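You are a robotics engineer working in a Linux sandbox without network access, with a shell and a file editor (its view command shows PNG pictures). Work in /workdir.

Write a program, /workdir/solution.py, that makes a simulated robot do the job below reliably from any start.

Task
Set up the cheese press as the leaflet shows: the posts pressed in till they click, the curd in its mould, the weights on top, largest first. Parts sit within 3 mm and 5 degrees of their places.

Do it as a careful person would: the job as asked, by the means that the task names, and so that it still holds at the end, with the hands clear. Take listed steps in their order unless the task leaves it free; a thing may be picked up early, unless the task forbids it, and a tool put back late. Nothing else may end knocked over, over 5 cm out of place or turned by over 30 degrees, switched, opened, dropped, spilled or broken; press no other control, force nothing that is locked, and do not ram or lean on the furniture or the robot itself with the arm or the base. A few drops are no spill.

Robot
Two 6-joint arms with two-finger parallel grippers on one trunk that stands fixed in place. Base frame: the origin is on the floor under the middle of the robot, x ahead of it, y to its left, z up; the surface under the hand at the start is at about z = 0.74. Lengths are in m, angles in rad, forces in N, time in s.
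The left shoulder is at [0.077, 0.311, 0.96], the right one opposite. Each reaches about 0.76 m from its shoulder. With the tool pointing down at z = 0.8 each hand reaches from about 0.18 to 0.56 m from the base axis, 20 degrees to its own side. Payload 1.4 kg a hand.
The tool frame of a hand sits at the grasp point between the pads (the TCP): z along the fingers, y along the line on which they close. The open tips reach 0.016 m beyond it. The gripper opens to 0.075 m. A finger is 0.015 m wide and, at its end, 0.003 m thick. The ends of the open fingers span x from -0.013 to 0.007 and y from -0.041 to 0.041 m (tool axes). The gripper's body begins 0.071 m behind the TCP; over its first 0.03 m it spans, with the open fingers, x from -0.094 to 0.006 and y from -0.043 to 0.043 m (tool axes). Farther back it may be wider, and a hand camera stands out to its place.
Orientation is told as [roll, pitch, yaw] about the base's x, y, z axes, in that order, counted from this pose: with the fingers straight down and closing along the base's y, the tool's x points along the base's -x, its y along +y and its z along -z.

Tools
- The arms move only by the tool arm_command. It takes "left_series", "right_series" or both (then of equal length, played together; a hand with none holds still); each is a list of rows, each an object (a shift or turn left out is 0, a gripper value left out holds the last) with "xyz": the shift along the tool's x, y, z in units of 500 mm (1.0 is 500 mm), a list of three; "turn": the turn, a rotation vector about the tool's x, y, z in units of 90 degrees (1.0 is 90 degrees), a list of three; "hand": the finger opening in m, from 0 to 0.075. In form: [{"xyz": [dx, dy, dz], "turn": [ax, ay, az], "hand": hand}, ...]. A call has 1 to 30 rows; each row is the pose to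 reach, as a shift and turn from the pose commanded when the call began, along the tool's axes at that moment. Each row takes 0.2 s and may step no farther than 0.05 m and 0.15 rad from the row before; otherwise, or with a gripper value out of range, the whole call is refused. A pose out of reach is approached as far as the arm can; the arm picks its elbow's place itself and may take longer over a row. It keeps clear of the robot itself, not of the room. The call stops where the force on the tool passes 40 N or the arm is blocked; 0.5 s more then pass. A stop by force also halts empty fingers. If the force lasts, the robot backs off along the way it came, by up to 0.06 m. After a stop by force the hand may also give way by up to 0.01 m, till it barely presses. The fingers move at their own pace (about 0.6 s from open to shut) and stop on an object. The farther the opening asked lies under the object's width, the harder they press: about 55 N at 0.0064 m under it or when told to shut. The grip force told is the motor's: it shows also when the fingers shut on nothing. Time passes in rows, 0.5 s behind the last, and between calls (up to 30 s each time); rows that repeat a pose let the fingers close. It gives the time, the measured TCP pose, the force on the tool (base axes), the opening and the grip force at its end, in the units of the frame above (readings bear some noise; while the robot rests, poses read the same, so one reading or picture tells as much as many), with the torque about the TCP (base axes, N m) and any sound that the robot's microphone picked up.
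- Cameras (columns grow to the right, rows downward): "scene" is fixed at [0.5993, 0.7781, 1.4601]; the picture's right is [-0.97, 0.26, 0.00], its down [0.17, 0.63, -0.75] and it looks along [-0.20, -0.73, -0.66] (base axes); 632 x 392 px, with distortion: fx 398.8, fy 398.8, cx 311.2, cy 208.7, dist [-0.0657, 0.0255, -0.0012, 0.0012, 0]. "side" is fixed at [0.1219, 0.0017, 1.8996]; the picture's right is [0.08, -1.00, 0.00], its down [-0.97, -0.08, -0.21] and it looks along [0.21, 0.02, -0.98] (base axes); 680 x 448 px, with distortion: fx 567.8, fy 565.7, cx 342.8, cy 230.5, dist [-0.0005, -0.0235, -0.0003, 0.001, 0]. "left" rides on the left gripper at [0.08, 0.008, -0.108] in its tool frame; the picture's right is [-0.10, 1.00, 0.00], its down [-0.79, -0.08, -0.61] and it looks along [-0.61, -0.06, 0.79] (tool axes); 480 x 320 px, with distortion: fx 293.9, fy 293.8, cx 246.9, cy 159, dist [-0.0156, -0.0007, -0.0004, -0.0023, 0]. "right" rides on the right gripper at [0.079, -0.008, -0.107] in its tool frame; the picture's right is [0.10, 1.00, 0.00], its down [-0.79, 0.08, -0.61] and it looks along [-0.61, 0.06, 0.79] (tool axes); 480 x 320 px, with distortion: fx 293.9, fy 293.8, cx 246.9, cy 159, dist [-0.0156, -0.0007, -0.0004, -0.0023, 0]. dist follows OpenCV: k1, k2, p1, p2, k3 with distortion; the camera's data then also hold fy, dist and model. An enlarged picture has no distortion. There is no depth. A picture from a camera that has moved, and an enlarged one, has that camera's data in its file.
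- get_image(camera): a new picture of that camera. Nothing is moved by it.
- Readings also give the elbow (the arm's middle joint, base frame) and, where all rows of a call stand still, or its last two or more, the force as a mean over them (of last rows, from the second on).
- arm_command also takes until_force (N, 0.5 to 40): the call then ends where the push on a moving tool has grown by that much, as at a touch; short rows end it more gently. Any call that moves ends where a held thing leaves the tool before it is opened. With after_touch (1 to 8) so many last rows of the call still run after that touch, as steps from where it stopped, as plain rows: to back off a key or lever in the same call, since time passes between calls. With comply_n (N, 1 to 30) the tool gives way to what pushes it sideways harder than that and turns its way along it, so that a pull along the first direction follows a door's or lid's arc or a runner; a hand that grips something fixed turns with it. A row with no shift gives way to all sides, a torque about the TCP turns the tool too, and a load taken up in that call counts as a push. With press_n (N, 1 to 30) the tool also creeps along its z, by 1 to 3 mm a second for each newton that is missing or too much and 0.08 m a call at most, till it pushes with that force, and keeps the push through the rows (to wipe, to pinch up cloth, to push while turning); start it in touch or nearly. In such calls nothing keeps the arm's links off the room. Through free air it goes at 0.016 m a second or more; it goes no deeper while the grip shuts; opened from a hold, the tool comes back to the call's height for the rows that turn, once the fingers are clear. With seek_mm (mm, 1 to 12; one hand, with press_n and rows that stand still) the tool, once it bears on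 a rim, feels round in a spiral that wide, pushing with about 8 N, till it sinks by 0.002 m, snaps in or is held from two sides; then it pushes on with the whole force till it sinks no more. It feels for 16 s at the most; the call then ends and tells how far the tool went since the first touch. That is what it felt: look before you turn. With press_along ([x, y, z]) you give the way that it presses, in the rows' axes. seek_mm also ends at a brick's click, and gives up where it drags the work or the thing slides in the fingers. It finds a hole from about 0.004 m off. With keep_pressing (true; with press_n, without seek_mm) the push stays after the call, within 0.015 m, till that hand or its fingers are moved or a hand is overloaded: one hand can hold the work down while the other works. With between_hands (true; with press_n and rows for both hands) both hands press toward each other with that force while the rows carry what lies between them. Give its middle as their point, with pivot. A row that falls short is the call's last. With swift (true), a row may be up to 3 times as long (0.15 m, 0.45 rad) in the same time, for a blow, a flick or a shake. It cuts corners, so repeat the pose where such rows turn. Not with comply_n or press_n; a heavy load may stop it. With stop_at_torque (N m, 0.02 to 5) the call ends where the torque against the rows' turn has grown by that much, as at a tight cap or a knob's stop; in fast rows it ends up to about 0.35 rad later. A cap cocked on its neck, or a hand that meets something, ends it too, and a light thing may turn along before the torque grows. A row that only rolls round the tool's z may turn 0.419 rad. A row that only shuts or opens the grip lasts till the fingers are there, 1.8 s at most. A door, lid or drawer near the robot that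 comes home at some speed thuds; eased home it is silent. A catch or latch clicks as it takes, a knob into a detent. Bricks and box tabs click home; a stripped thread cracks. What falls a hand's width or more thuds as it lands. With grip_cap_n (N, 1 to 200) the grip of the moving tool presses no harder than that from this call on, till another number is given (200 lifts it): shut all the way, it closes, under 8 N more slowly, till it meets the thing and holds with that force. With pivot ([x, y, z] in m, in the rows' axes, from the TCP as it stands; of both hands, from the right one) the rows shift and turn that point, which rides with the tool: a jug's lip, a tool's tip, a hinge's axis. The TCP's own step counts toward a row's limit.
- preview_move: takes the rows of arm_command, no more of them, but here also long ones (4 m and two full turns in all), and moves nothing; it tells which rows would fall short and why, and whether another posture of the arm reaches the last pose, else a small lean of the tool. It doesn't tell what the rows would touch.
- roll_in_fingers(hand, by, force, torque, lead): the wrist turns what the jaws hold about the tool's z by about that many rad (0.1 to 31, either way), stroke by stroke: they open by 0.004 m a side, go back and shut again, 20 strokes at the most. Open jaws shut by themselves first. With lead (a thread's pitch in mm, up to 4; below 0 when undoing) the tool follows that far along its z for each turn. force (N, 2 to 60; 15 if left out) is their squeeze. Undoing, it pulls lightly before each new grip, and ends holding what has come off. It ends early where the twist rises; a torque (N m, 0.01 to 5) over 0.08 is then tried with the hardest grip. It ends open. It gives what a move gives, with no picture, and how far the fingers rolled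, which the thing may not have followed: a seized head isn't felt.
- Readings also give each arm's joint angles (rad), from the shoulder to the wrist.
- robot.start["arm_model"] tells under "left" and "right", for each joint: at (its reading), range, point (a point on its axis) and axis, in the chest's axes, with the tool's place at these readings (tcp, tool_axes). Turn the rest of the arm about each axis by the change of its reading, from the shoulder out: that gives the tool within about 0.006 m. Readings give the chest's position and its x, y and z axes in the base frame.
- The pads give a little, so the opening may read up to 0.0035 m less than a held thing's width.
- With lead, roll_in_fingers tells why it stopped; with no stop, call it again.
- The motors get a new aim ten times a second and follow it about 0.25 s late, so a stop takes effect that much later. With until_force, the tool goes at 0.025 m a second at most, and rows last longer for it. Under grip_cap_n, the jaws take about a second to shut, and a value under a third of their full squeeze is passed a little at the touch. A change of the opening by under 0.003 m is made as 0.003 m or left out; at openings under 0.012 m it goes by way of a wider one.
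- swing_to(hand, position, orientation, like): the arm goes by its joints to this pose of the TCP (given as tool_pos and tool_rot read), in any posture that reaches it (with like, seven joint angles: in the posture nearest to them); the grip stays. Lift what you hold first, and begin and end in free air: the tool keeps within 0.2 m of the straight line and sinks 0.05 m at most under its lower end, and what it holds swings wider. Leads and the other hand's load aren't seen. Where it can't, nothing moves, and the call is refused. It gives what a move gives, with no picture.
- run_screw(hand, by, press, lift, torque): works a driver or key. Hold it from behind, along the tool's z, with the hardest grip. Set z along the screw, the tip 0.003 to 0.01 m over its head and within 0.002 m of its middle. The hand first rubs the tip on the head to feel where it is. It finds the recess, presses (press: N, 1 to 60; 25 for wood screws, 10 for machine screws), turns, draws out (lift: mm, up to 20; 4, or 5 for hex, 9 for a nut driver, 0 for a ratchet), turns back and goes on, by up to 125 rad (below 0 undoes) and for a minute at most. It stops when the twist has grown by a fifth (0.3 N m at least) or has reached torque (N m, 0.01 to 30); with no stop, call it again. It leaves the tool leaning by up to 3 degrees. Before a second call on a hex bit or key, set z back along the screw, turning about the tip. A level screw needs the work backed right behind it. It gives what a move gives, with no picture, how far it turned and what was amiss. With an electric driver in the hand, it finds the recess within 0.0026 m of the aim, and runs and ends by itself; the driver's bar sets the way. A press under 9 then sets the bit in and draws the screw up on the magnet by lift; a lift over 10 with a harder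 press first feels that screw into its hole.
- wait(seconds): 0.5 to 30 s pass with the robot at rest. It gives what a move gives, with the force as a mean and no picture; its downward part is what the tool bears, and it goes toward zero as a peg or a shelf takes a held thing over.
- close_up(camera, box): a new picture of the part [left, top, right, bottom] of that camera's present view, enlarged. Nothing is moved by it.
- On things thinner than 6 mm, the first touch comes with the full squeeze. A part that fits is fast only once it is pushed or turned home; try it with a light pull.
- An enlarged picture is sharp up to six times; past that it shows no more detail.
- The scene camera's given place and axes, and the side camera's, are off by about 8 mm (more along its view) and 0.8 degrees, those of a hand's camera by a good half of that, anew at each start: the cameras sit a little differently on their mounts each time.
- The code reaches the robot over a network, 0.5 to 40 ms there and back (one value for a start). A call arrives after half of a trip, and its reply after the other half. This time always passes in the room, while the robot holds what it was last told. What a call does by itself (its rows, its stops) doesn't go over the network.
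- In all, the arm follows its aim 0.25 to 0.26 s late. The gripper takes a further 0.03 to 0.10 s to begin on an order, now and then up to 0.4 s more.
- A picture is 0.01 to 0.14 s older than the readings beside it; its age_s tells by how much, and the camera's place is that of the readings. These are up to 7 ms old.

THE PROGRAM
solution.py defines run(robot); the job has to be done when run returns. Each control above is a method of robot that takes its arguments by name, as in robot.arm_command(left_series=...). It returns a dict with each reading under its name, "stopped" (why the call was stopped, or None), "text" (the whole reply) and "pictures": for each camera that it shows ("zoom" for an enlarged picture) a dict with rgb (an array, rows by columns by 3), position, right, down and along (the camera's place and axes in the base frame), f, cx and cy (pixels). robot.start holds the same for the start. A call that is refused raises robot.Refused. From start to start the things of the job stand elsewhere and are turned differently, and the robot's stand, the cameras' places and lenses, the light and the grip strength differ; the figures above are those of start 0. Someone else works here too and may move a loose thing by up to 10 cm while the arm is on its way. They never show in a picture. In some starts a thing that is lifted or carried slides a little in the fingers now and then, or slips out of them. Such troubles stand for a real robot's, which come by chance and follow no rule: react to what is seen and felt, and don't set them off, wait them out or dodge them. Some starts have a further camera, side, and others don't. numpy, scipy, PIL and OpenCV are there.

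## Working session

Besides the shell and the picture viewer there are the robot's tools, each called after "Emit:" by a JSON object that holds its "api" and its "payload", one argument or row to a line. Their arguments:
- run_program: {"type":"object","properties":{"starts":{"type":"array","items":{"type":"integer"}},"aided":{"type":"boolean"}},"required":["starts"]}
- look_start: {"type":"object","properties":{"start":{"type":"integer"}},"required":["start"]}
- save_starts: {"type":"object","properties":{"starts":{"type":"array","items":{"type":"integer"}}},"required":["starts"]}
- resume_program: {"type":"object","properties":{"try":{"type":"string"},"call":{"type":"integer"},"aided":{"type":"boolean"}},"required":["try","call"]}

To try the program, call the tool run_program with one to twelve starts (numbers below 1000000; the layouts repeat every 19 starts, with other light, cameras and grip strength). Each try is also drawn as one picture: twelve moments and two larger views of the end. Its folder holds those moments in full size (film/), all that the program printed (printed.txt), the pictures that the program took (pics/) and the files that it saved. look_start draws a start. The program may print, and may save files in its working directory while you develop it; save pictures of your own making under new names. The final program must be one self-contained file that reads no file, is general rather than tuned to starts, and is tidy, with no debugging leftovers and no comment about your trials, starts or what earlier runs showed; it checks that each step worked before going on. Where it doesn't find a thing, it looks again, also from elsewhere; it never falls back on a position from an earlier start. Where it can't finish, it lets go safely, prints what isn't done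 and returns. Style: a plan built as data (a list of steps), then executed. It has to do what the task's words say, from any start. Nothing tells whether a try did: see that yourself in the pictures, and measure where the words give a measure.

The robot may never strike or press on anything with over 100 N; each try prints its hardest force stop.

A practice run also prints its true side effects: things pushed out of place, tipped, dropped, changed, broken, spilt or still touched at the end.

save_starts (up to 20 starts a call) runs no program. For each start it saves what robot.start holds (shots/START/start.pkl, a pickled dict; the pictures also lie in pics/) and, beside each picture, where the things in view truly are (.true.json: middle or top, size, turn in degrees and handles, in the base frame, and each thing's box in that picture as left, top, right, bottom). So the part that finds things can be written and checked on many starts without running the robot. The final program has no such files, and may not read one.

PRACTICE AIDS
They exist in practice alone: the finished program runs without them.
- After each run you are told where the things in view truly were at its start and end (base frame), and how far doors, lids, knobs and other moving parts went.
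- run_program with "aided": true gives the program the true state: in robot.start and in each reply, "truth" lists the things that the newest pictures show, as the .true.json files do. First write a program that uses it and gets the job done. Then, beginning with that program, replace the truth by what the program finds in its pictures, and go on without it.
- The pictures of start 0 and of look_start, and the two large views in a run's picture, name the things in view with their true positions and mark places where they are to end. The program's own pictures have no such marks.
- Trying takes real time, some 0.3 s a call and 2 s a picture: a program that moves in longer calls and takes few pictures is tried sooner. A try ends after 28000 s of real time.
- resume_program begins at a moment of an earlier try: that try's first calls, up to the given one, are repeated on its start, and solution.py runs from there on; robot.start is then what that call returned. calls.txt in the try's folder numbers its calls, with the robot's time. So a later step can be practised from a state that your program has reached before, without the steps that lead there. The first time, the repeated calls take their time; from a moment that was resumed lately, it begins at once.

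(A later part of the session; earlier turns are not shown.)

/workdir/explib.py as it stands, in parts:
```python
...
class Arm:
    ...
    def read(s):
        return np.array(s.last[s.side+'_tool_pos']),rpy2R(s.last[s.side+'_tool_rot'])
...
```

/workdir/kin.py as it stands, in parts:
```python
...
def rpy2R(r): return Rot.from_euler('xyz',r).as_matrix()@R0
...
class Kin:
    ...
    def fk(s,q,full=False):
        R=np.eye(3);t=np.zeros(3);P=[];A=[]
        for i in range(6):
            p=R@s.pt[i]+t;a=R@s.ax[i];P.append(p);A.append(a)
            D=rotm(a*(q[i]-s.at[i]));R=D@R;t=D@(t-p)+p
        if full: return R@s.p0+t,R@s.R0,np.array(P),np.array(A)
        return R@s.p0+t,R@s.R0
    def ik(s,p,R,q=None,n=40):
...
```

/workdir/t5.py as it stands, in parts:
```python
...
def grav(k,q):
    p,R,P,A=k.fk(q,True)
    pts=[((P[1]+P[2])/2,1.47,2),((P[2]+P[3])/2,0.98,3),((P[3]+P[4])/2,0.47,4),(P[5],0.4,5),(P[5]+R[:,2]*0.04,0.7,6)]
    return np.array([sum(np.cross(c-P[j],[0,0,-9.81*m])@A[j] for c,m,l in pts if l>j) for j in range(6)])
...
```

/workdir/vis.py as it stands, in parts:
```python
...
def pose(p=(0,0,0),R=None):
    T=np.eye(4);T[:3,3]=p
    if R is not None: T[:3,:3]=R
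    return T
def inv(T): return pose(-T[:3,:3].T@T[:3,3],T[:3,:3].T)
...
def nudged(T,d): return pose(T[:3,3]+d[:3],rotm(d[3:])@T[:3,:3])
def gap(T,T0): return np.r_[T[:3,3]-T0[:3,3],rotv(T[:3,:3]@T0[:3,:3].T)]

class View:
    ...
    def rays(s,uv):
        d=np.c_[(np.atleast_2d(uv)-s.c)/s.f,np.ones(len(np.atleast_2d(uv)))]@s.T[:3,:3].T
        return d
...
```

View /workdir/v/a.png

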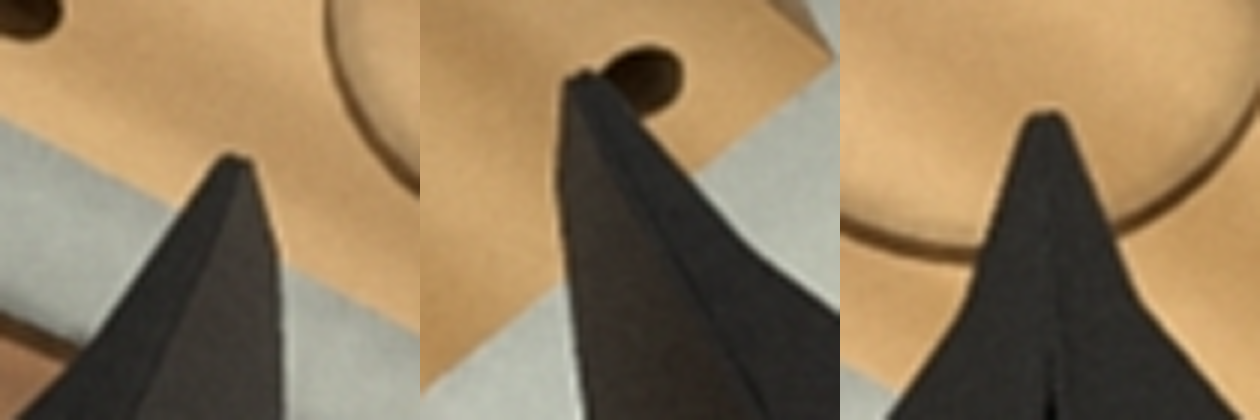

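```bash
cd /workdir; cat > t9.py <<'E'
import pickle
from vis import *
from kin import *
from scipy.optimize import least_squares
from PIL import Image
np.set_printoptions(precision=2,suppress=True,linewidth=190)
out=pickle.load(open('cal.pkl','rb'))
exec(open('t5.py').read().split("out=pickle.load(open('cal.pkl','rb'))")[1].split('for key')[0])
curves={}
for s in (0,1,7):
  d=pickle.load(open(f'runs/004_start{s}/log.pkl','rb'))
  for side in('left','right'):
    o=out[s,side];k,X,Tb=o['k'],o['X'],o['Tb'];lg=[x for x in d['log'] if x['side']==side]
    Xs=[inv(pose(x['last'][side+'_tool_pos'],rpy2R(x['last'][side+'_tool_rot'])))@View(x['pic']).told for x in lg]
    X=nudged(X,np.mean([gap(a,X) for a in Xs],0))
    rec=[r for r in o['rec'] if r['tag']=='cal' and r['qual']>0.7]
    for r in rec: t=r['told']@inv(X);r['q']=k.ik(t[:3,3],t[:3,:3],r['q'])[0]
    G=np.array([grav(k,r['q']) for r in rec])
    def res(x,raw=False):
        e=[];B=nudged(Tb,np.r_[x[12:14],0,0,0,x[14]])
        for r,g in zip(rec,G):
            dq=x[:6]+np.r_[0,x[15:18],x[17],0]*(g-[0,8,5.4,0,0,0])
            e.append(gap(pose(*k.fk(r['q']+dq))@nudged(X,x[6:12])@r['rel'],B))
        e=np.array(e)
        if raw: return e
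        return np.r_[(e/([1e-3]*3+[0.003]*3)).ravel(),x[:6]/0.04,x[6:9]/0.004,x[9:12]/0.007,x[12:14]/0.0005,x[14]/0.005,x[15:]/[0.002,0.002,0.01]]
    x=least_squares(res,np.zeros(18)).x;e=res(x,True)
    print(s,side,'X',X[:3,3]*1e3,'rms',np.sqrt((e**2).mean(0))*([1e3]*3+[57.3]*3),'off',x[:6]*57.3,'mount',x[6:9]*1e3,x[9:12]*57.3,'c',x[15:]*57.3)
    ims=np.array([x_['pic']['rgb'] for x_ in lg if x_['tag']=='cal']).astype(np.float32).mean(3)
    med=np.median(ims,0);v=View(lg[0]['pic']);v.T=nudged(X,x[6:12])
    big=cv2.resize(med,None,fx=4,fy=4,interpolation=cv2.INTER_CUBIC)
    thr=(np.median(med[190:220,130:160])+np.median(med[100:120,150:350]))/2
    m=(big<thr).astype(np.uint8);m[:360]=0;m[900:]=0
    cs=sorted(cv2.findContours(m,cv2.RETR_EXTERNAL,cv2.CHAIN_APPROX_NONE)[0],key=cv2.contourArea)[-2:]
    for c in cs:
        uv=(c[:,0]+0.5)/4-0.5;uv=uv[uv[:,1]<222];ap=uv[uv[:,1]<uv[:,1].min()+0.6].mean(0);sg=1 if ap[0]>247 else -1
        D=v.rays(uv);o3=v.T[:3,3]
        outer=(uv[:,0]-ap[0]-0.0*(uv[:,1]-ap[1]))*sg>0.25*(uv[:,1]-ap[1])
        Po=o3+D*((0.007-o3[0])/D[:,0])[:,None];Pi=o3+D*((sg*0.0375-o3[1])/D[:,1])[:,None]
        da=v.rays(ap)[0];Pa=o3+da*(0.005-o3[0])/da[0]
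        zs=[12,8,4,0,-5,-10,-15,-20,-25,-30,-35]
        f=lambda P,j,sel:[np.median(P[sel&(np.abs(P[:,2]*1e3-z)<0.7),j])*1e3 if (sel&(np.abs(P[:,2]*1e3-z)<0.7)).any() else np.nan for z in zs]
        curves[s,side,sg]=(np.array(f(Po,1,outer))*sg-37.5,np.array(f(Pi,0,~outer)))
        print('   apex',Pa*1e3,'thick',np.round(curves[s,side,sg][0],1),'far',np.round(curves[s,side,sg][1],0))
print(np.nanmean([c[0] for c in curves.values()],0),np.nanmedian([c[1] for c in curves.values()],0))
E
python3 t9.py 2>/dev/null
```

```text
0 left X [  79.44    8.37 -108.84] rms [1.37 1.04 0.86 0.21 0.12 0.17] off [-1.46  1.52 -1.27  3.84 -0.23 -1.08] mount [-0.51 -2.38 -2.8 ] [-0.17 -0.44  0.08] c [-0.08  0.11  0.24]
   apex [ 5.   40.28 16.05] thick [ 2.5  3.3  4.   4.7  5.6  6.5  7.7  9.8 11.9 14.  16.2] far [  1.  -7. -10. -14. -17. -20. -23. -26. -29.  nan  nan]
   apex [   5.   -145.42   81.79] thick [91.1 88.3 85.4 82.6 79.1 75.6 72.  68.5 65.  61.4 56.6] far [-14. -18. -22. -24. -28. -31. -34.  14.  16.  27.  32.]
0 right X [  80.44   -8.35 -107.29] rms [0.65 1.1  1.11 0.17 0.13 0.15] off [ 0.61  0.51 -0.98  1.18  1.61 -1.57] mount [ 9.29  1.66 -5.46] [ 0.58 -0.23 -0.1 ] c [-0.04  0.13  0.14]
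   apex [  5.   -40.63  20.26] thick [ 4.   4.7  5.4  6.1  7.   8.1 10.  12.3 14.4 16.7 18.6] far [ -3.  -7. -10. -14. -17. -20. -23. -26.  nan  nan  nan]
   apex [  5.   154.14 109.62] thick [90.6 87.9 85.2 82.6 79.3 75.9 72.6 69.3 66.  62.7 59.3] far [nan nan nan nan nan nan nan nan nan 42. 41.]
1 left X [  80.2     8.02 -109.01] rms [0.8  0.66 1.03 0.16 0.18 0.13] off [ 2.26 -0.82  1.38 -3.4   2.56  2.53] mount [ 8.49 -4.03 -5.79] [-0.02  0.13  0.02] c [0.09 0.   0.43]
   apex [ 5.   39.65 14.02] thick [ nan  2.5  3.3  4.   4.9  5.8  6.9  8.8 10.8 12.9 14.9] far [  0.  -8. -13. -17. -20. -23. -26. -29.  nan  nan  nan]
   apex [   5.   -155.54  106.35] thick [102.2  99.3  96.4  93.6  90.   86.4  82.9  79.4  75.7  72.2  57. ] far [ nan  -4.  -8. -11. -16. -18. -22.  18.  19.  29.  44.]
1 right X [  79.85   -9.08 -107.76] rms [1.25 1.66 1.37 0.19 0.17 0.18] off [-2.49  2.41 -1.89  5.2  -0.74 -2.97] mount [ 0.16 -2.06  3.94] [ 0.22 -0.29 -0.05] c [-0.11  0.45  0.15]
   apex [  5.   -41.34  16.97] thick [ 3.9  4.6  5.3  6.   6.9  7.8  9.3 11.4 13.5 15.6 17.8] far [ nan   5.  -3.  -6. -11. -14. -17. -20.  nan  nan  nan]
   apex [  5.   111.88  86.23] thick [74.7 72.  69.3 66.7 63.4 60.  56.7 53.3 50.  46.6 43.3] far [ 9. 23. 35. 37. 39. 42. 44. 46. 49. nan nan]
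7 left X [  79.59    7.26 -108.72] rms [0.91 0.97 1.49 0.24 0.16 0.15] off [-0.16 -0.07  0.44 -0.02 -0.1  -1.67] mount [-5.58  0.45 -0.34] [ 0.05 -0.31  0.03] c [ 0.01 -0.06  0.29]
   apex [  5.   -39.95  16.07] thick [ 2.2  3.2  3.8  4.6  5.5  6.7  8.  10.1 12.3 14.4 16.5] far [ -5.  -9. -13. -17. -21. -23. -26. -29.  nan  nan  nan]
   apex [ 5.   39.53 16.05] thick [ 1.5  2.5  3.2  4.1  4.9  5.8  7.   9.2 11.2 13.3 15.4] far [ -7. -11. -14. -18. -21. -24. -27. -30.  nan  nan  nan]
7 right X [  79.31   -6.8  -107.62] rms [0.99 0.84 1.16 0.2  0.16 0.14] off [ 0.54  0.28 -0.41 -0.59  0.4  -6.59] mount [ 1.2   1.56 -2.14] [-0.27 -0.19 -0.24] c [0.01 0.07 0.29]
   apex [ 5.   40.32 14.87] thick [ 2.2  3.5  4.4  5.   6.1  6.9  8.3 10.4 12.5 14.6 16.8] far [  5.  -5.  -8. -12. -16. -18. -22. -25.  nan  nan  nan]
   apex [  5.   -38.1   14.13] thick [ nan  0.9  1.7  2.4  3.2  4.1  5.2  7.1  9.2 11.3 13.4] far [-14. -17. -21. -24. -27. -30. -33.  nan  nan  nan  nan]
[37.49 31.06 30.62 30.19 29.67 29.14 28.89 29.14 29.39 29.64 28.81] [ -2.58  -6.9  -10.28 -13.84 -17.26 -20.44 -23.12 -25.51  17.69  28.9   41.22]
```

```bash
cd /workdir; ls -la; cat kin.py; cat vis.py
```

```text
total 628
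drwxr-xr-x  7 agent agent   4096 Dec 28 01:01 .
drwxr-xr-x 22 root  root    4096 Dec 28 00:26 ..
-rw-r--r--  1 agent agent 535800 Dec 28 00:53 cal.pkl
-rw-r--r--  1 agent agent   4254 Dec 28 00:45 explib.py
-rw-r--r--  1 agent agent   1527 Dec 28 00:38 kin.py
-rw-r--r--  1 agent agent    661 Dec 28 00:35 mont.py
drwxr-xr-x  2 agent agent   4096 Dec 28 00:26 pics
drwxr-xr-x  8 agent agent   4096 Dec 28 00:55 runs
drwxr-xr-x 22 agent agent   4096 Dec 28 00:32 shots
-rw-r--r--  1 agent agent   6426 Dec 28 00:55 solution.py
drwxr-xr-x  3 agent agent   4096 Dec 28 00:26 start0
-rw-r--r--  1 agent agent    885 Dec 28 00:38 t1.py
-rw-r--r--  1 agent agent    937 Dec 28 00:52 t2.py
-rw-r--r--  1 agent agent   1537 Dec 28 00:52 t3.py
-rw-r--r--  1 agent agent   1080 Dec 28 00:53 t4.py
-rw-r--r--  1 agent agent   1684 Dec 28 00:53 t5.py
-rw-r--r--  1 agent agent   1027 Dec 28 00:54 t6.py
-rw-r--r--  1 agent agent   3667 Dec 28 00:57 t7.py
-rw-r--r--  1 agent agent   1176 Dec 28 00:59 t8.py
-rw-r--r--  1 agent agent   2866 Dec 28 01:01 t9.py
-rw-r--r--  1 agent agent    670 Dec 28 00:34 tools_layout.py
drwxr-xr-x  2 agent agent   4096 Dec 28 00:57 v
-rw-r--r--  1 agent agent   9074 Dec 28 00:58 vis.py
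import numpy as np, pickle
from scipy.spatial.transform import Rotation as Rot
R0=np.diag([-1.,1,-1])
def rotm(v): return Rot.from_rotvec(v).as_matrix()
def rotv(R): return Rot.from_matrix(R).as_rotvec()
def rpy2R(r): return Rot.from_euler('xyz',r).as_matrix()@R0
J=[0,1,3,4,5,6]
class Kin:
    def __init__(s,start,side):
        m=start['arm_model'][side]
        C=np.array(start['chest axes']).T; c=np.array(start['chest position'])
        s.at=np.array(m['at'])[J]; s.lim=np.array(m['range'])[J]
        s.pt=np.array(m['point'])[J]@C.T+c
        s.ax=np.array(m['axis'])[J]@C.T; s.ax/=np.linalg.norm(s.ax,axis=1)[:,None]
        s.p0=C@np.array(m['tcp'])+c
        s.R0=Rot.from_matrix(C@np.array(m['tool_axes']).T).as_matrix()
    def fk(s,q,full=False):
        R=np.eye(3);t=np.zeros(3);P=[];A=[]
        for i in range(6):
            p=R@s.pt[i]+t;a=R@s.ax[i];P.append(p);A.append(a)
            D=rotm(a*(q[i]-s.at[i]));R=D@R;t=D@(t-p)+p
        if full: return R@s.p0+t,R@s.R0,np.array(P),np.array(A)
        return R@s.p0+t,R@s.R0
    def ik(s,p,R,q=None,n=40):
        q=s.at.copy() if q is None else np.array(q,float)
        for k in range(n):
            pp,RR,P,A=s.fk(q,True)
            e=np.r_[p-pp,0.2*rotv(R@RR.T)]
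            if np.linalg.norm(e)<1e-5: break
            Jm=np.vstack([np.cross(A,pp-P).T,0.2*A.T])
            d=np.linalg.solve(Jm.T@Jm+1e-5*np.eye(6),Jm.T@e)
            d*=min(1,0.4/np.abs(d).max())
            q=np.clip(q+d,s.lim[:,0],s.lim[:,1])
        return q,np.linalg.norm(e)
import numpy as np, cv2
from scipy.spatial.transform import Rotation as Rot
def rotm(v): return cv2.Rodrigues(np.asarray(v,float))[0]
def rotv(R): return Rot.from_matrix(R).as_rotvec()
def unit(v): return np.asarray(v,float)/np.linalg.norm(v)
def pose(p=(0,0,0),R=None):
    T=np.eye(4);T[:3,3]=p
    if R is not None: T[:3,:3]=R
    return T
def inv(T): return pose(-T[:3,:3].T@T[:3,3],T[:3,:3].T)
def apply(T,P): return np.asarray(P)@T[:3,:3].T+T[:3,3]
def rotz(a): return rotm([0,0,a])
def nudged(T,d): return pose(T[:3,3]+d[:3],rotm(d[3:])@T[:3,:3])
def gap(T,T0): return np.r_[T[:3,3]-T0[:3,3],rotv(T[:3,:3]@T0[:3,:3].T)]

class View:
    def __init__(s,pic):
        s.rgb=pic['rgb'];s.f=pic['f'];s.c=np.array([pic['cx'],pic['cy']])
        s.told=pose(pic['position'],Rot.from_matrix(np.c_[pic['right'],pic['down'],pic['along']]).as_matrix())
        s.T=s.told.copy()
        s.h,s.w=s.rgb.shape[:2]
        s.img=cv2.GaussianBlur(np.sqrt(s.rgb.astype(np.float32)+8)*16,(0,0),0.8)
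        s.blocks=[]
    def project(s,P):
        X=apply(inv(s.T),P)
        return X[...,:2]/np.maximum(X[...,2:],1e-3)*s.f+s.c
    def rays(s,uv):
        d=np.c_[(np.atleast_2d(uv)-s.c)/s.f,np.ones(len(np.atleast_2d(uv)))]@s.T[:3,:3].T
        return d
    def on_plane(s,uv,z):
        d=s.rays(uv);return s.T[:3,3]+d*((z-s.T[2,3])/d[:,2])[:,None]
    def sample(s,uv,img=None):
        uv=uv.astype(np.float32)
        return cv2.remap(s.img if img is None else img,uv[...,0],uv[...,1],cv2.INTER_LINEAR,borderMode=cv2.BORDER_REPLICATE)

def ring(r,z,n,c=(0,0)):
    a=(np.arange(n)+0.5)*2*np.pi/n;co,si=np.cos(a),np.sin(a)
    return np.c_[c[0]+r*co,c[1]+r*si,np.full(n,z)],np.c_[co,si,0*a]
class Convex:
    def __init__(s,pts):
        from scipy.spatial import ConvexHull
        s.pts=np.array(pts,float);s.eq=np.unique(np.round(ConvexHull(s.pts).equations,7),axis=0)
    def hides(s,P,eye,grow=-1e-4):
        a=P@s.eq[:,:3].T+s.eq[:,3]-grow;b=s.eq[:,:3]@eye+s.eq[:,3]-grow
        with np.errstate(divide='ignore',invalid='ignore'): t=a/(a-b)
        lo=np.where((a>0)&(b<=0),t,0).max(1);hi=np.where((a<=0)&(b>0),t,1).min(1)
        return (lo<hi)&~((a>0)&(b>0)).any(1)
class Slab(Convex):
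    def __init__(s,lx,ly,h,rings,z0=0):
        s.half=np.array([lx,ly])/2;s.h=h;s.rings=rings;s.z0=z0
        super().__init__([(x,y,z) for x in(-lx/2,lx/2) for y in(-ly/2,ly/2) for z in(z0,h)])
    def edges(s,eye,step):
        out=[];x,y=s.half
        C=np.array([(x,y),(-x,y),(-x,-y),(x,-y)])
        for i in range(4):
            a,b=C[i],C[(i+1)%4];n=max(4,int(np.linalg.norm(b-a)/step/1.5));u=np.linspace(0.04,0.96,n)[:,None]
            t=np.r_[unit(b-a),0];nv=np.array([t[1],-t[0],0])
            out.append((np.c_[a+u*(b-a),np.full(n,s.h)],np.tile(t,(n,1)),np.zeros(n),np.full(n,i)))
        for j,(cx,cy,r,pol) in enumerate(s.rings):
            n=max(20,int(2*np.pi*r/step));P,N=ring(r,s.h,n,(cx,cy))
            out.append((P,np.cross([0,0,1],N),np.full(n,pol),np.full(n,4+j)))
        return [np.concatenate(c) for c in zip(*out)]

def outline(body,T,view,others=(),step=6):
    eye=apply(inv(T),view.T[:3,3])
    P,D,pol,tag=body.edges(eye,step*np.linalg.norm(eye)/view.f)
    ok=~body.hides(P,eye)
    W=apply(T,P);uv=view.project(W)
    ok&=(uv>4).all(1)&(uv[:,0]<view.w-5)&(uv[:,1]<view.h-5)&((W-view.T[:3,3])@view.T[:3,2]>0.02)
    for b,Tb,grow in list(others)+[(b,view.T@Tb,g) for b,Tb,g in view.blocks]:
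        Ti=inv(Tb);i=np.flatnonzero(ok)
        ok[i]=~b.hides(apply(Ti,W[i]),apply(Ti,view.T[:3,3]),grow)
    t=view.project(W+1e-4*D@T[:3,:3].T)-uv;t/=np.linalg.norm(t,axis=1)[:,None]+1e-12
    return P[ok],uv[ok],np.c_[-t[ok,1],t[ok,0]],pol[ok],tag[ok]

def profiles(view,uv,nrm,reach):
    k=np.arange(-reach-1,reach+2,dtype=np.float32);tan=np.c_[nrm[:,1],-nrm[:,0]]
    line=uv[:,None]+k[None,:,None]*nrm[:,None]
    v=sum(view.sample(line+j*tan[:,None]) for j in(-1.2,0,1.2))/3
    return (v[:,2:]-v[:,:-2])/2
def strength(g,pol):
    m=np.linalg.norm(g,axis=2)
    return np.where(pol[:,None]*g.sum(2)<0,0,m)
def find_edges(view,uv,nrm,pol,reach):
    m=strength(profiles(view,uv,nrm,reach+1),pol)
    a,b,c=m[:,:-2],m[:,1:-1],m[:,2:]
    peak=(b>=a)&(b>c)&(b>1.2)
    off=np.arange(-reach,reach+1)+0.5*(a-c)/np.minimum(a-2*b+c,-1e-6)*peak
    return off,np.where(peak,b,0)

def slide(body,T,view,others=(),reach=30):
    P,uv,nrm,pol,_=outline(body,T,view,others)
    if len(P)<10: return T
    sm=cv2.GaussianBlur(view.img,(0,0),1.2)
    gx=cv2.Sobel(sm,-1,1,0,scale=1/8);gy=cv2.Sobel(sm,-1,0,1,scale=1/8)
    k=np.arange(-reach,reach+1,2.0);S=np.stack(np.meshgrid(k,k),-1).reshape(-1,2)
    pts=uv[:,None]+S[None]
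    X,Y=view.sample(pts,gx),view.sample(pts,gy)
    g=X*nrm[:,0,None,None]+Y*nrm[:,1,None,None];tt=np.linalg.norm(X*nrm[:,1,None,None]-Y*nrm[:,0,None,None],axis=2)
    m=np.maximum(strength(g,pol)-2*tt,0);sc=(m/(m+3)).mean(0)*(1-0.15*(S**2).sum(1)/reach**2)
    d=S[sc.argmax()];z=(apply(T,P.mean(0))-view.T[:3,3])@view.T[:3,2]
    return pose(T[:3,3]+view.T[:3,:2]@d*z/view.f,T[:3,:3])

def fit(body,T,views,sigma,others=(),T0=None,widths=(10,7,5,3.5,2.5,1.5,1.2),detail=False):
    T0=T if T0 is None else T0
    prior=np.diag(1/np.square(sigma)) if np.ndim(sigma)==1 else sigma
    for width in widths:
        obs=[]
        for v in views:
            P,uv,nrm,pol,tag=outline(body,T,v,others)
            if len(P): obs.append((v,P,uv,nrm,tag)+find_edges(v,uv,nrm,pol,int(2*width+2)))
        if not obs: return T,prior,0.0,0
        for it in range(3):
            H=prior.copy();b=-prior@gap(T,T0);good=total=0;det=[]
            for v,P,uv,nrm,tag,off,mag in obs:
                W=apply(T,P);X=apply(inv(v.T),W)
                res=off-((v.project(W)-uv)*nrm).sum(1)[:,None]
                sc=mag/(mag+6)*np.exp(-0.5*(res/width)**2);j=sc.argmax(1);i=np.arange(len(P))
                r=res[i,j];m=mag[i,j]
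                w=m/(m+4)*np.clip(1-(r/(2*width))**2,0,1)**2/max(width*0.8,1)**2
                g=np.c_[nrm,-(nrm*X[:,:2]).sum(1)/X[:,2]]*(v.f/X[:,2:])@v.T[:3,:3].T
                Jm=np.c_[g,np.cross(W-T[:3,3],g)]
                H+=Jm.T@(Jm*w[:,None]);b+=Jm.T@(w*r)
                good+=((np.abs(r)<1.3)&(m>1.5)).sum();total+=len(P);det.append((v,P,uv,nrm,tag,r,m,g,w))
            T=nudged(T,np.linalg.solve(H,b))
    if detail: return T,H,good/total,det
    return T,H,good/total,total

def draw(view,items,scale=2,others=()):
    im=cv2.resize(view.rgb,None,fx=scale,fy=scale,interpolation=cv2.INTER_CUBIC)
    for body,T in items:
        P,uv,nrm,pol,tag=outline(body,T,view,others)
        for p in uv: cv2.circle(im,tuple(np.round(((p+0.5)*scale-0.5)*16).astype(int).tolist()),16,(255,0,255),-1,cv2.LINE_AA,4)
    return im

class Lathe:
    """profile: (r, z) in mm, from the underside outward, up and back inward; marks: corners that show as lines."""
    def __init__(s,profile,marks=(),skip=()):
        s.v=np.array(profile,float)/1000;s.marks=set(marks);s.skip=set(skip)
        d=np.diff(s.v,axis=0);s.len=np.linalg.norm(d,axis=1);s.dir=d/s.len[:,None];s.n=np.c_[s.dir[:,1],-s.dir[:,0]]
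        s.r=s.v[:,0].max();s.h=s.v[:,1].max()
    def edges(s,eye,step):
        out=[];er=np.hypot(*eye[:2]);ea=np.arctan2(eye[1],eye[0])
        for i in range(1,len(s.v)-1):
            r,z=s.v[i]
            if i in s.skip or r<=0: continue
            P,N=ring(r,z,max(16,int(2*np.pi*r/step)))
            face=[n[0]*(N@eye-r)+n[1]*(eye[2]-z)>0 for n in s.n[i-1:i+1]]
            convex=s.dir[i-1]@s.n[i]>0
            use=((face[0]!=face[1])&convex)|(face[0]&face[1]&(i in s.marks))
            out.append((P[use],np.cross([0,0,1],N[use]),np.zeros(use.sum()),np.full(use.sum(),i)))
        for i,n in enumerate(s.n):
            if n[0]<0.2: continue
            c=(s.v[i,0]-n[1]*(eye[2]-s.v[i,1])/n[0])/max(er,1e-9)
            k=int(s.len[i]/step+0.5)
            if abs(c)>=1 or not k: continue
            rz=s.v[i]+((np.arange(k)+0.5)/k*s.len[i])[:,None]*s.dir[i]
            for a in(ea+np.arccos(c),ea-np.arccos(c)):
                M=np.array([[np.cos(a),np.sin(a),0],[0,0,1]])
                out.append((rz@M,np.tile(s.dir[i]@M,(k,1)),np.zeros(k),np.full(k,100+i)))
        return [np.concatenate(c) for c in zip(*out)]
    def hides(s,P,eye,grow=-1e-4):
        D=eye-P;L=np.linalg.norm(D,axis=1)[:,None];D=D/L
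        hit=np.zeros(len(P),bool)
        pp,pd,dd=(P[:,:2]**2).sum(1),(P[:,:2]*D[:,:2]).sum(1),(D[:,:2]**2).sum(1)
        for v,n,d,l in zip(s.v,s.n,s.dir,s.len):
            v=v+n*grow
            if abs(n[0])<1e-6: roots=[(v[1]-P[:,2])/np.where(np.abs(D[:,2])<1e-9,1e-9,D[:,2])]
            else:
                k=-n[1]/n[0];r0=v[0]+k*(P[:,2]-v[1]);r1=k*D[:,2]
                a,b,c=dd-r1*r1,pd-r0*r1,pp-r0*r0
                a=np.where(np.abs(a)<1e-9,1e-9,a);disc=b*b-a*c
                root=np.sqrt(np.where(disc>0,disc,np.nan));roots=[(-b+root)/a,(-b-root)/a]
            for t in roots:
                X=P+t[:,None]*D;rz=np.c_[np.hypot(X[:,0],X[:,1]),X[:,2]]-v;u=rz@d
                hit|=(t>4e-4)&(t<L[:,0])&(u>-grow)&(u<l+grow)&(np.abs(rz@n)<1e-5)
        return hit
```

```bash
cd /workdir; cat explib.py; cat t7.py; cat t5.py; cat mont.py
```

```text
import numpy as np, pickle
from scipy.spatial.transform import Rotation as Rot
R0=np.diag([-1.,1,-1])
def rotm(v): return Rot.from_rotvec(v).as_matrix()
def rotv(R): return Rot.from_matrix(R).as_rotvec()
def rpy2R(r): return Rot.from_euler('xyz',r).as_matrix()@R0
J=[0,1,3,4,5,6]
class Kin:
    def __init__(s,start,side):
        m=start['arm_model'][side]
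        C=np.array(start['chest axes']).T; c=np.array(start['chest position'])
        s.at=np.array(m['at'])[J]; s.lim=np.array(m['range'])[J]
        s.pt=np.array(m['point'])[J]@C.T+c
        s.ax=np.array(m['axis'])[J]@C.T; s.ax/=np.linalg.norm(s.ax,axis=1)[:,None]
        s.p0=C@np.array(m['tcp'])+c
        s.R0=Rot.from_matrix(C@np.array(m['tool_axes']).T).as_matrix()
    def fk(s,q,full=False):
        R=np.eye(3);t=np.zeros(3);P=[];A=[]
        for i in range(6):
            p=R@s.pt[i]+t;a=R@s.ax[i];P.append(p);A.append(a)
            D=rotm(a*(q[i]-s.at[i]));R=D@R;t=D@(t-p)+p
        if full: return R@s.p0+t,R@s.R0,np.array(P),np.array(A)
        return R@s.p0+t,R@s.R0
    def ik(s,p,R,q=None,n=40):
        q=s.at.copy() if q is None else np.array(q,float)
        for k in range(n):
            pp,RR,P,A=s.fk(q,True)
            e=np.r_[p-pp,0.2*rotv(R@RR.T)]
            if np.linalg.norm(e)<1e-5: break
            Jm=np.vstack([np.cross(A,pp-P).T,0.2*A.T])
            d=np.linalg.solve(Jm.T@Jm+1e-5*np.eye(6),Jm.T@e)
            d*=min(1,0.4/np.abs(d).max())
            q=np.clip(q+d,s.lim[:,0],s.lim[:,1])
        return q,np.linalg.norm(e)
import time
np.set_printoptions(precision=4,suppress=True,linewidth=170)
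LOG=[]
def RT(yaw,tilt): return rpy2R([0,-np.radians(tilt),np.radians(yaw)])
class Arm:
    def __init__(s,robot,side):
        s.r=robot;s.side=side;s.k=Kin(robot.start,side);s.last=robot.start
        s.p,s.R=s.read()
        pic=robot.start['pictures'][side]
        s.Rc=s.R.T@np.c_[pic['right'],pic['down'],pic['along']];s.pc=s.R.T@(pic['position']-s.p)
        s.sh=s.k.pt[0]
    def read(s):
        return np.array(s.last[s.side+'_tool_pos']),rpy2R(s.last[s.side+'_tool_rot'])
    def q(s): return np.array(s.last[s.side+'_joint angles'])[J]
    def ik(s,p,R):
        return s.k.ik(p,R,s.q())
    def go(s,p,R,hand=None,step=0.035,quiet=False,joint=True,**kw):
        p=np.array(p,float)
        q0,e0=s.ik(s.p,s.R);q1,e=s.ik(p,R)
        if e>1e-3: print('unreachable',p);return None
        d=s.R.T@(p-s.p);w=rotv(s.R.T@R)
        n=int(max(1,np.ceil(np.linalg.norm(d)/step),np.ceil(np.linalg.norm(w)/0.1),np.ceil(np.abs(q1-q0).max()/0.12)))
        n=min(n,30)
        rows=[]
        for i in range(n):
            u=(i+1)/n
            if joint and i<n-1 and np.linalg.norm(d)>0.06:
                pp,RR=s.k.fk(q0+u*(q1-q0));dd=s.R.T@(pp-s.p);ww=rotv(s.R.T@RR)
            else: dd,ww=d*u,w*u
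            rows.append({'xyz':(dd/0.5).tolist(),'turn':(ww/(np.pi/2)).tolist()})
        if hand is not None: rows[0]['hand']=hand
        s.last=s.r.arm_command(**{s.side+'_series':rows},**kw)
        s.p,s.R=np.array(p),R
        pp,RR=s.read()
        if not quiet: print('t',s.last['t'],'cmd',p,'err mm',np.round((pp-p)*1e3,1),'deg',np.round(np.degrees(rotv(RR@R.T)),2),'dq',np.round((s.q()-q1)*1e3,1),'F',s.last[s.side+'_force'],s.last['stopped'])
        return s.last
    def hand(s,w,**kw):
        s.last=s.r.arm_command(**{s.side+'_series':[{'hand':w}]},**kw);return s.last
    def view(s,target,dist,yawrel,tilt,pix=(247,85)):
        az=np.degrees(np.arctan2(target[1]-s.sh[1],target[0]-s.sh[0]))
        R=RT(az+yawrel,tilt)
        ray=np.array([(pix[0]-247)/294,(pix[1]-159)/294,1]);ray/=np.linalg.norm(ray)
        return np.array(target)-R@s.Rc@ray*dist-R@s.pc,R
    def snap(s,tag,box=(0,0,480,320),cam=None):
        r=s.r.close_up(camera=cam or s.side,box=list(box))
        d={k:v for k,v in r.items() if k not in('text','pictures')}
        d.update(tag=tag,side=s.side,cam=cam or s.side,pic=r['pictures']['zoom'],cmd=(s.p,s.R),last={k:v for k,v in s.last.items() if k not in('text','pictures','truth','arm_model')})
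        LOG.append(d);return d
def save(robot):
    pickle.dump({'start':robot.start,'log':LOG},open('log.pkl','wb'))
def truth(robot,name):
    return [t for t in robot.start['truth'] if t['name']==name]
import pickle
from vis import *
from kin import Kin,rpy2R,J
from PIL import Image
from scipy.optimize import least_squares
np.set_printoptions(precision=2,suppress=True,linewidth=190)
d=pickle.load(open('runs/005_start0/log.pkl','rb'));st=d['start'];L=d['log']
CAL={'left':([-0.66,0.35,0.85,2.89,-0.28,-0.92],[-0.17,-3.05,-5.68],[-0.22,-0.35,0.07]),'right':([0.57,0.14,0.06,0.55,1.56,-1.56],[9.28,1.7,-8.1],[0.63,-0.17,-0.07])}
def view(i):
    x=L[i];side=x['side'];k=Kin(st,side);v=View(x['pic'])
    X=pose([0.08,0.008 if side=='left' else -0.008,-0.108],(inv(pose(st[side+'_tool_pos'],rpy2R(st[side+'_tool_rot'])))@View(st['pictures'][side]).told)[:3,:3])
    q=np.array(x['last'][side+'_joint angles'])[J]
    v.T=pose(*k.fk(q+np.radians(CAL[side][0])))@nudged(X,np.r_[np.array(CAL[side][1])/1e3,np.radians(CAL[side][2])])
    v.err=gap(pose(*k.fk(q)),pose(*x['cmd']))*([1e3]*3+[57.3]*3);v.q=q
    return v
def tp(name,i=0):
    t=[t for t in st['truth'] if t['name']==name][i];return pose([*t['centre'][:2],t['foot_top_z'][0]],rotz(np.radians(t['yaw'])))
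def weight(R,h=26.5): return lambda x:Lathe([(x[0],2),(x[1],0),(x[2]-x[3],0),(x[2],x[3]),(x[2],x[4]-x[3]),(x[2]-x[3],x[4]),(x[1],x[4]),(x[0],x[4]-x[5]),(x[0],2)],marks=(4,5,6,7))
M={
'dish':((0,1),'whey dish',lambda x:Lathe([(0,0),(46.5,0),(47.5,1),(47.5,22),(x[0],22),(x[0],x[5]),(x[1],x[5]),(x[1],x[4]),(x[2],x[4]),(x[3],x[5]),(0,x[5])],marks=(3,4,7,8,9)),[45,35,32.7,30.5,8,3]),
'mould':((2,3),'cheese mould',lambda x:Lathe([(0,0),(29.5,0),(29.5,56),(x[0],56),(x[0],x[1]),(0,x[1])],marks=(2,3,4)),[28,3]),
'foll':((4,5),'follower',lambda x:Lathe([(0,0),(25.5,0),(25.5,x[0]),(x[1],x[0]),(x[1],x[2]),(x[3],x[4]),(0,x[4])],marks=(2,3,5)),[7,8,23,6,27]),
'push':((7,),'pusher block',lambda x:weight(0)([x[0],x[1],20,x[2],x[3],x[4]]),[8.5,10,1,32,2]),
'large':((13,14),'large press weight',lambda x:weight(0)([x[0],x[1],29,x[2],x[3],x[4]]),[8,10,1,26.5,2]),
'small':((17,18),'small press weight',lambda x:weight(0)([x[0],x[1],21,x[2],x[3],x[4]]),[8,10,1,26.5,2]),
}
def shapefit(mk,x,Vs,Ts):
    x=np.array(x,float);x0=x.copy()
    for width in (3,2.5,2,1.5,1.2,1.2):
        b=mk(x);obs=[]
        for k,v in enumerate(Vs):
            Ts[k],H,q,det=fit(b,Ts[k],[v],[.03]*3+[.005]*3,widths=(width,),detail=True);obs.append(det[0])
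        n=len(x);rows=[];rhs=[]
        for k,(v,P,uv,nrm,tag,r,m,g,w) in enumerate(obs):
            go=g@Ts[k][:3,:3];Jx=np.zeros((len(P),n+6*len(Vs)))
            rho=np.hypot(P[:,0],P[:,1]);gr=(go[:,:2]*P[:,:2]).sum(1)/rho
            for j in range(n):
                dv=(mk(x+np.eye(n)[j]*0.01).v-b.v)/0.01;e=dv[tag%100]
                Jx[:,j]=gr*e[:,0]+go[:,2]*e[:,1]
            Jx[:,n+6*k:n+6*k+6]=np.c_[g*1e-3,np.cross(P@Ts[k][:3,:3].T,g)*1e-3]
            rows.append(Jx*np.sqrt(w)[:,None]);rhs.append(r*np.sqrt(w))
        A=np.vstack(rows+[np.diag([0.3]*n+[.03,.03,.03,.2,.2,.2]*len(Vs))]);y=np.concatenate(rhs+[(x0-x)*0.3,np.zeros(6*len(Vs))])
        s=np.linalg.lstsq(A,y,rcond=None)[0];x+=s[:n]
        for k in range(len(Vs)): Ts[k]=nudged(Ts[k],s[n+6*k:n+6*k+6]*1e-3)
    return x,q
if __name__=='__main__':
  ims=[]
  for name,(idx,tn,mk,x) in M.items():
    Vs=[view(i) for i in idx];Ts=[]
    for v in Vs:
        T=slide(mk(x),tp(tn),v,reach=130);T=slide(mk(x),T,v,reach=20);Ts.append(fit(mk(x),T,[v],[.03]*3+[.005]*3)[0])
    x,q=shapefit(mk,x,Vs,Ts)
    print(name,x,round(q,2),[gap(T,tp(tn))[:3]*1e3 for T in Ts],[v.err[:3] for v in Vs])
    ims+=[np.pad(draw(v,[(mk(x),T)],1),((0,9),(0,9),(0,0)))[:320,:480] for v,T in zip(Vs,Ts)]
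  ims.append(ims[0]*0)
  Image.fromarray(np.vstack([np.hstack(ims[i:i+3]) for i in range(0,12,3)])).save('v/a.png')
import pickle
from vis import *
from scipy.optimize import least_squares
np.set_printoptions(precision=2,suppress=True,linewidth=190)
out=pickle.load(open('cal.pkl','rb'))
def grav(k,q):
    p,R,P,A=k.fk(q,True)
    pts=[((P[1]+P[2])/2,1.47,2),((P[2]+P[3])/2,0.98,3),((P[3]+P[4])/2,0.47,4),(P[5],0.4,5),(P[5]+R[:,2]*0.04,0.7,6)]
    return np.array([sum(np.cross(c-P[j],[0,0,-9.81*m])@A[j] for c,m,l in pts if l>j) for j in range(6)])
for key,o in out.items():
    k,X,Tb=o['k'],o['X'],o['Tb'];rec=[r for r in o['rec'] if r['tag']=='cal' and r['qual']>0.7]
    G=np.array([grav(k,r['q']) for r in rec])
    print(key,len(rec),'X',X[:3,3]*1e3,'q diff',np.abs([r['q']-r['qr'] for r in rec]).mean(0)*1e3)
    prev=np.array([rec[0]['q']]+[r['q'] for r in rec[:-1]]);S=np.sign(np.array([r['q'] for r in rec])-prev)
    def res(x,mode,raw=False):
        e=[]
        B=nudged(Tb,np.r_[x[12:14],0,0,0,x[14]])
        for r,g,sg in zip(rec,G,S):
            dq=x[:6]+(mode>=1)*x[15:21]*g+(mode>=2)*x[21:27]*np.tanh(g/0.1)+(mode>=3)*x[27:33]*sg
            C=pose(*k.fk(r['q']+dq))@nudged(X,x[6:12])
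            e.append(gap(C@r['rel'],B))
        e=np.array(e)
        if raw: return e
        return np.r_[(e/([1e-3]*3+[0.004]*3)).ravel(),x[:6]/0.05,x[6:9]/0.004,x[9:12]/0.007,x[12:14]/0.0005,x[14]/0.005,x[15:]/0.02]
    for mode in (0,1,2,3):
        x=least_squares(res,np.zeros(33),args=(mode,),loss='soft_l1').x;e=res(x,mode,True)
        print(' mode',mode,'rms',np.sqrt((e**2).mean(0))*([1e3]*3+[57.3]*3),'off',x[:6]*57.3,'mount',x[6:9]*1e3,x[9:12]*57.3)
        if mode in(1,3):print('        comp',x[15:21]*57.3,'gsign',x[21:27]*57.3,'dir',x[27:33]*57.3)
print(G.mean(0),G.std(0))
import sys
from PIL import Image, ImageDraw
import numpy as np
def mont(files,out,cols=2,scale=1.0,label=True):
    ims=[Image.open(f).convert('RGB') for f in files]
    ims=[i.resize((int(i.width*scale),int(i.height*scale)),Image.LANCZOS) for i in ims]
    w=max(i.width for i in ims);h=max(i.height for i in ims)
    rows=(len(ims)+cols-1)//cols
    M=Image.new('RGB',(w*cols,h*rows))
    for k,i in enumerate(ims):
        if label: ImageDraw.Draw(i).text((3,3),files[k].split('/')[-1],fill=(255,0,0))
        M.paste(i,((k%cols)*w,(k//cols)*h))
    M.save(out)
if __name__=='__main__':
    mont(sys.argv[4:],sys.argv[1],int(sys.argv[2]),float(sys.argv[3]))
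```

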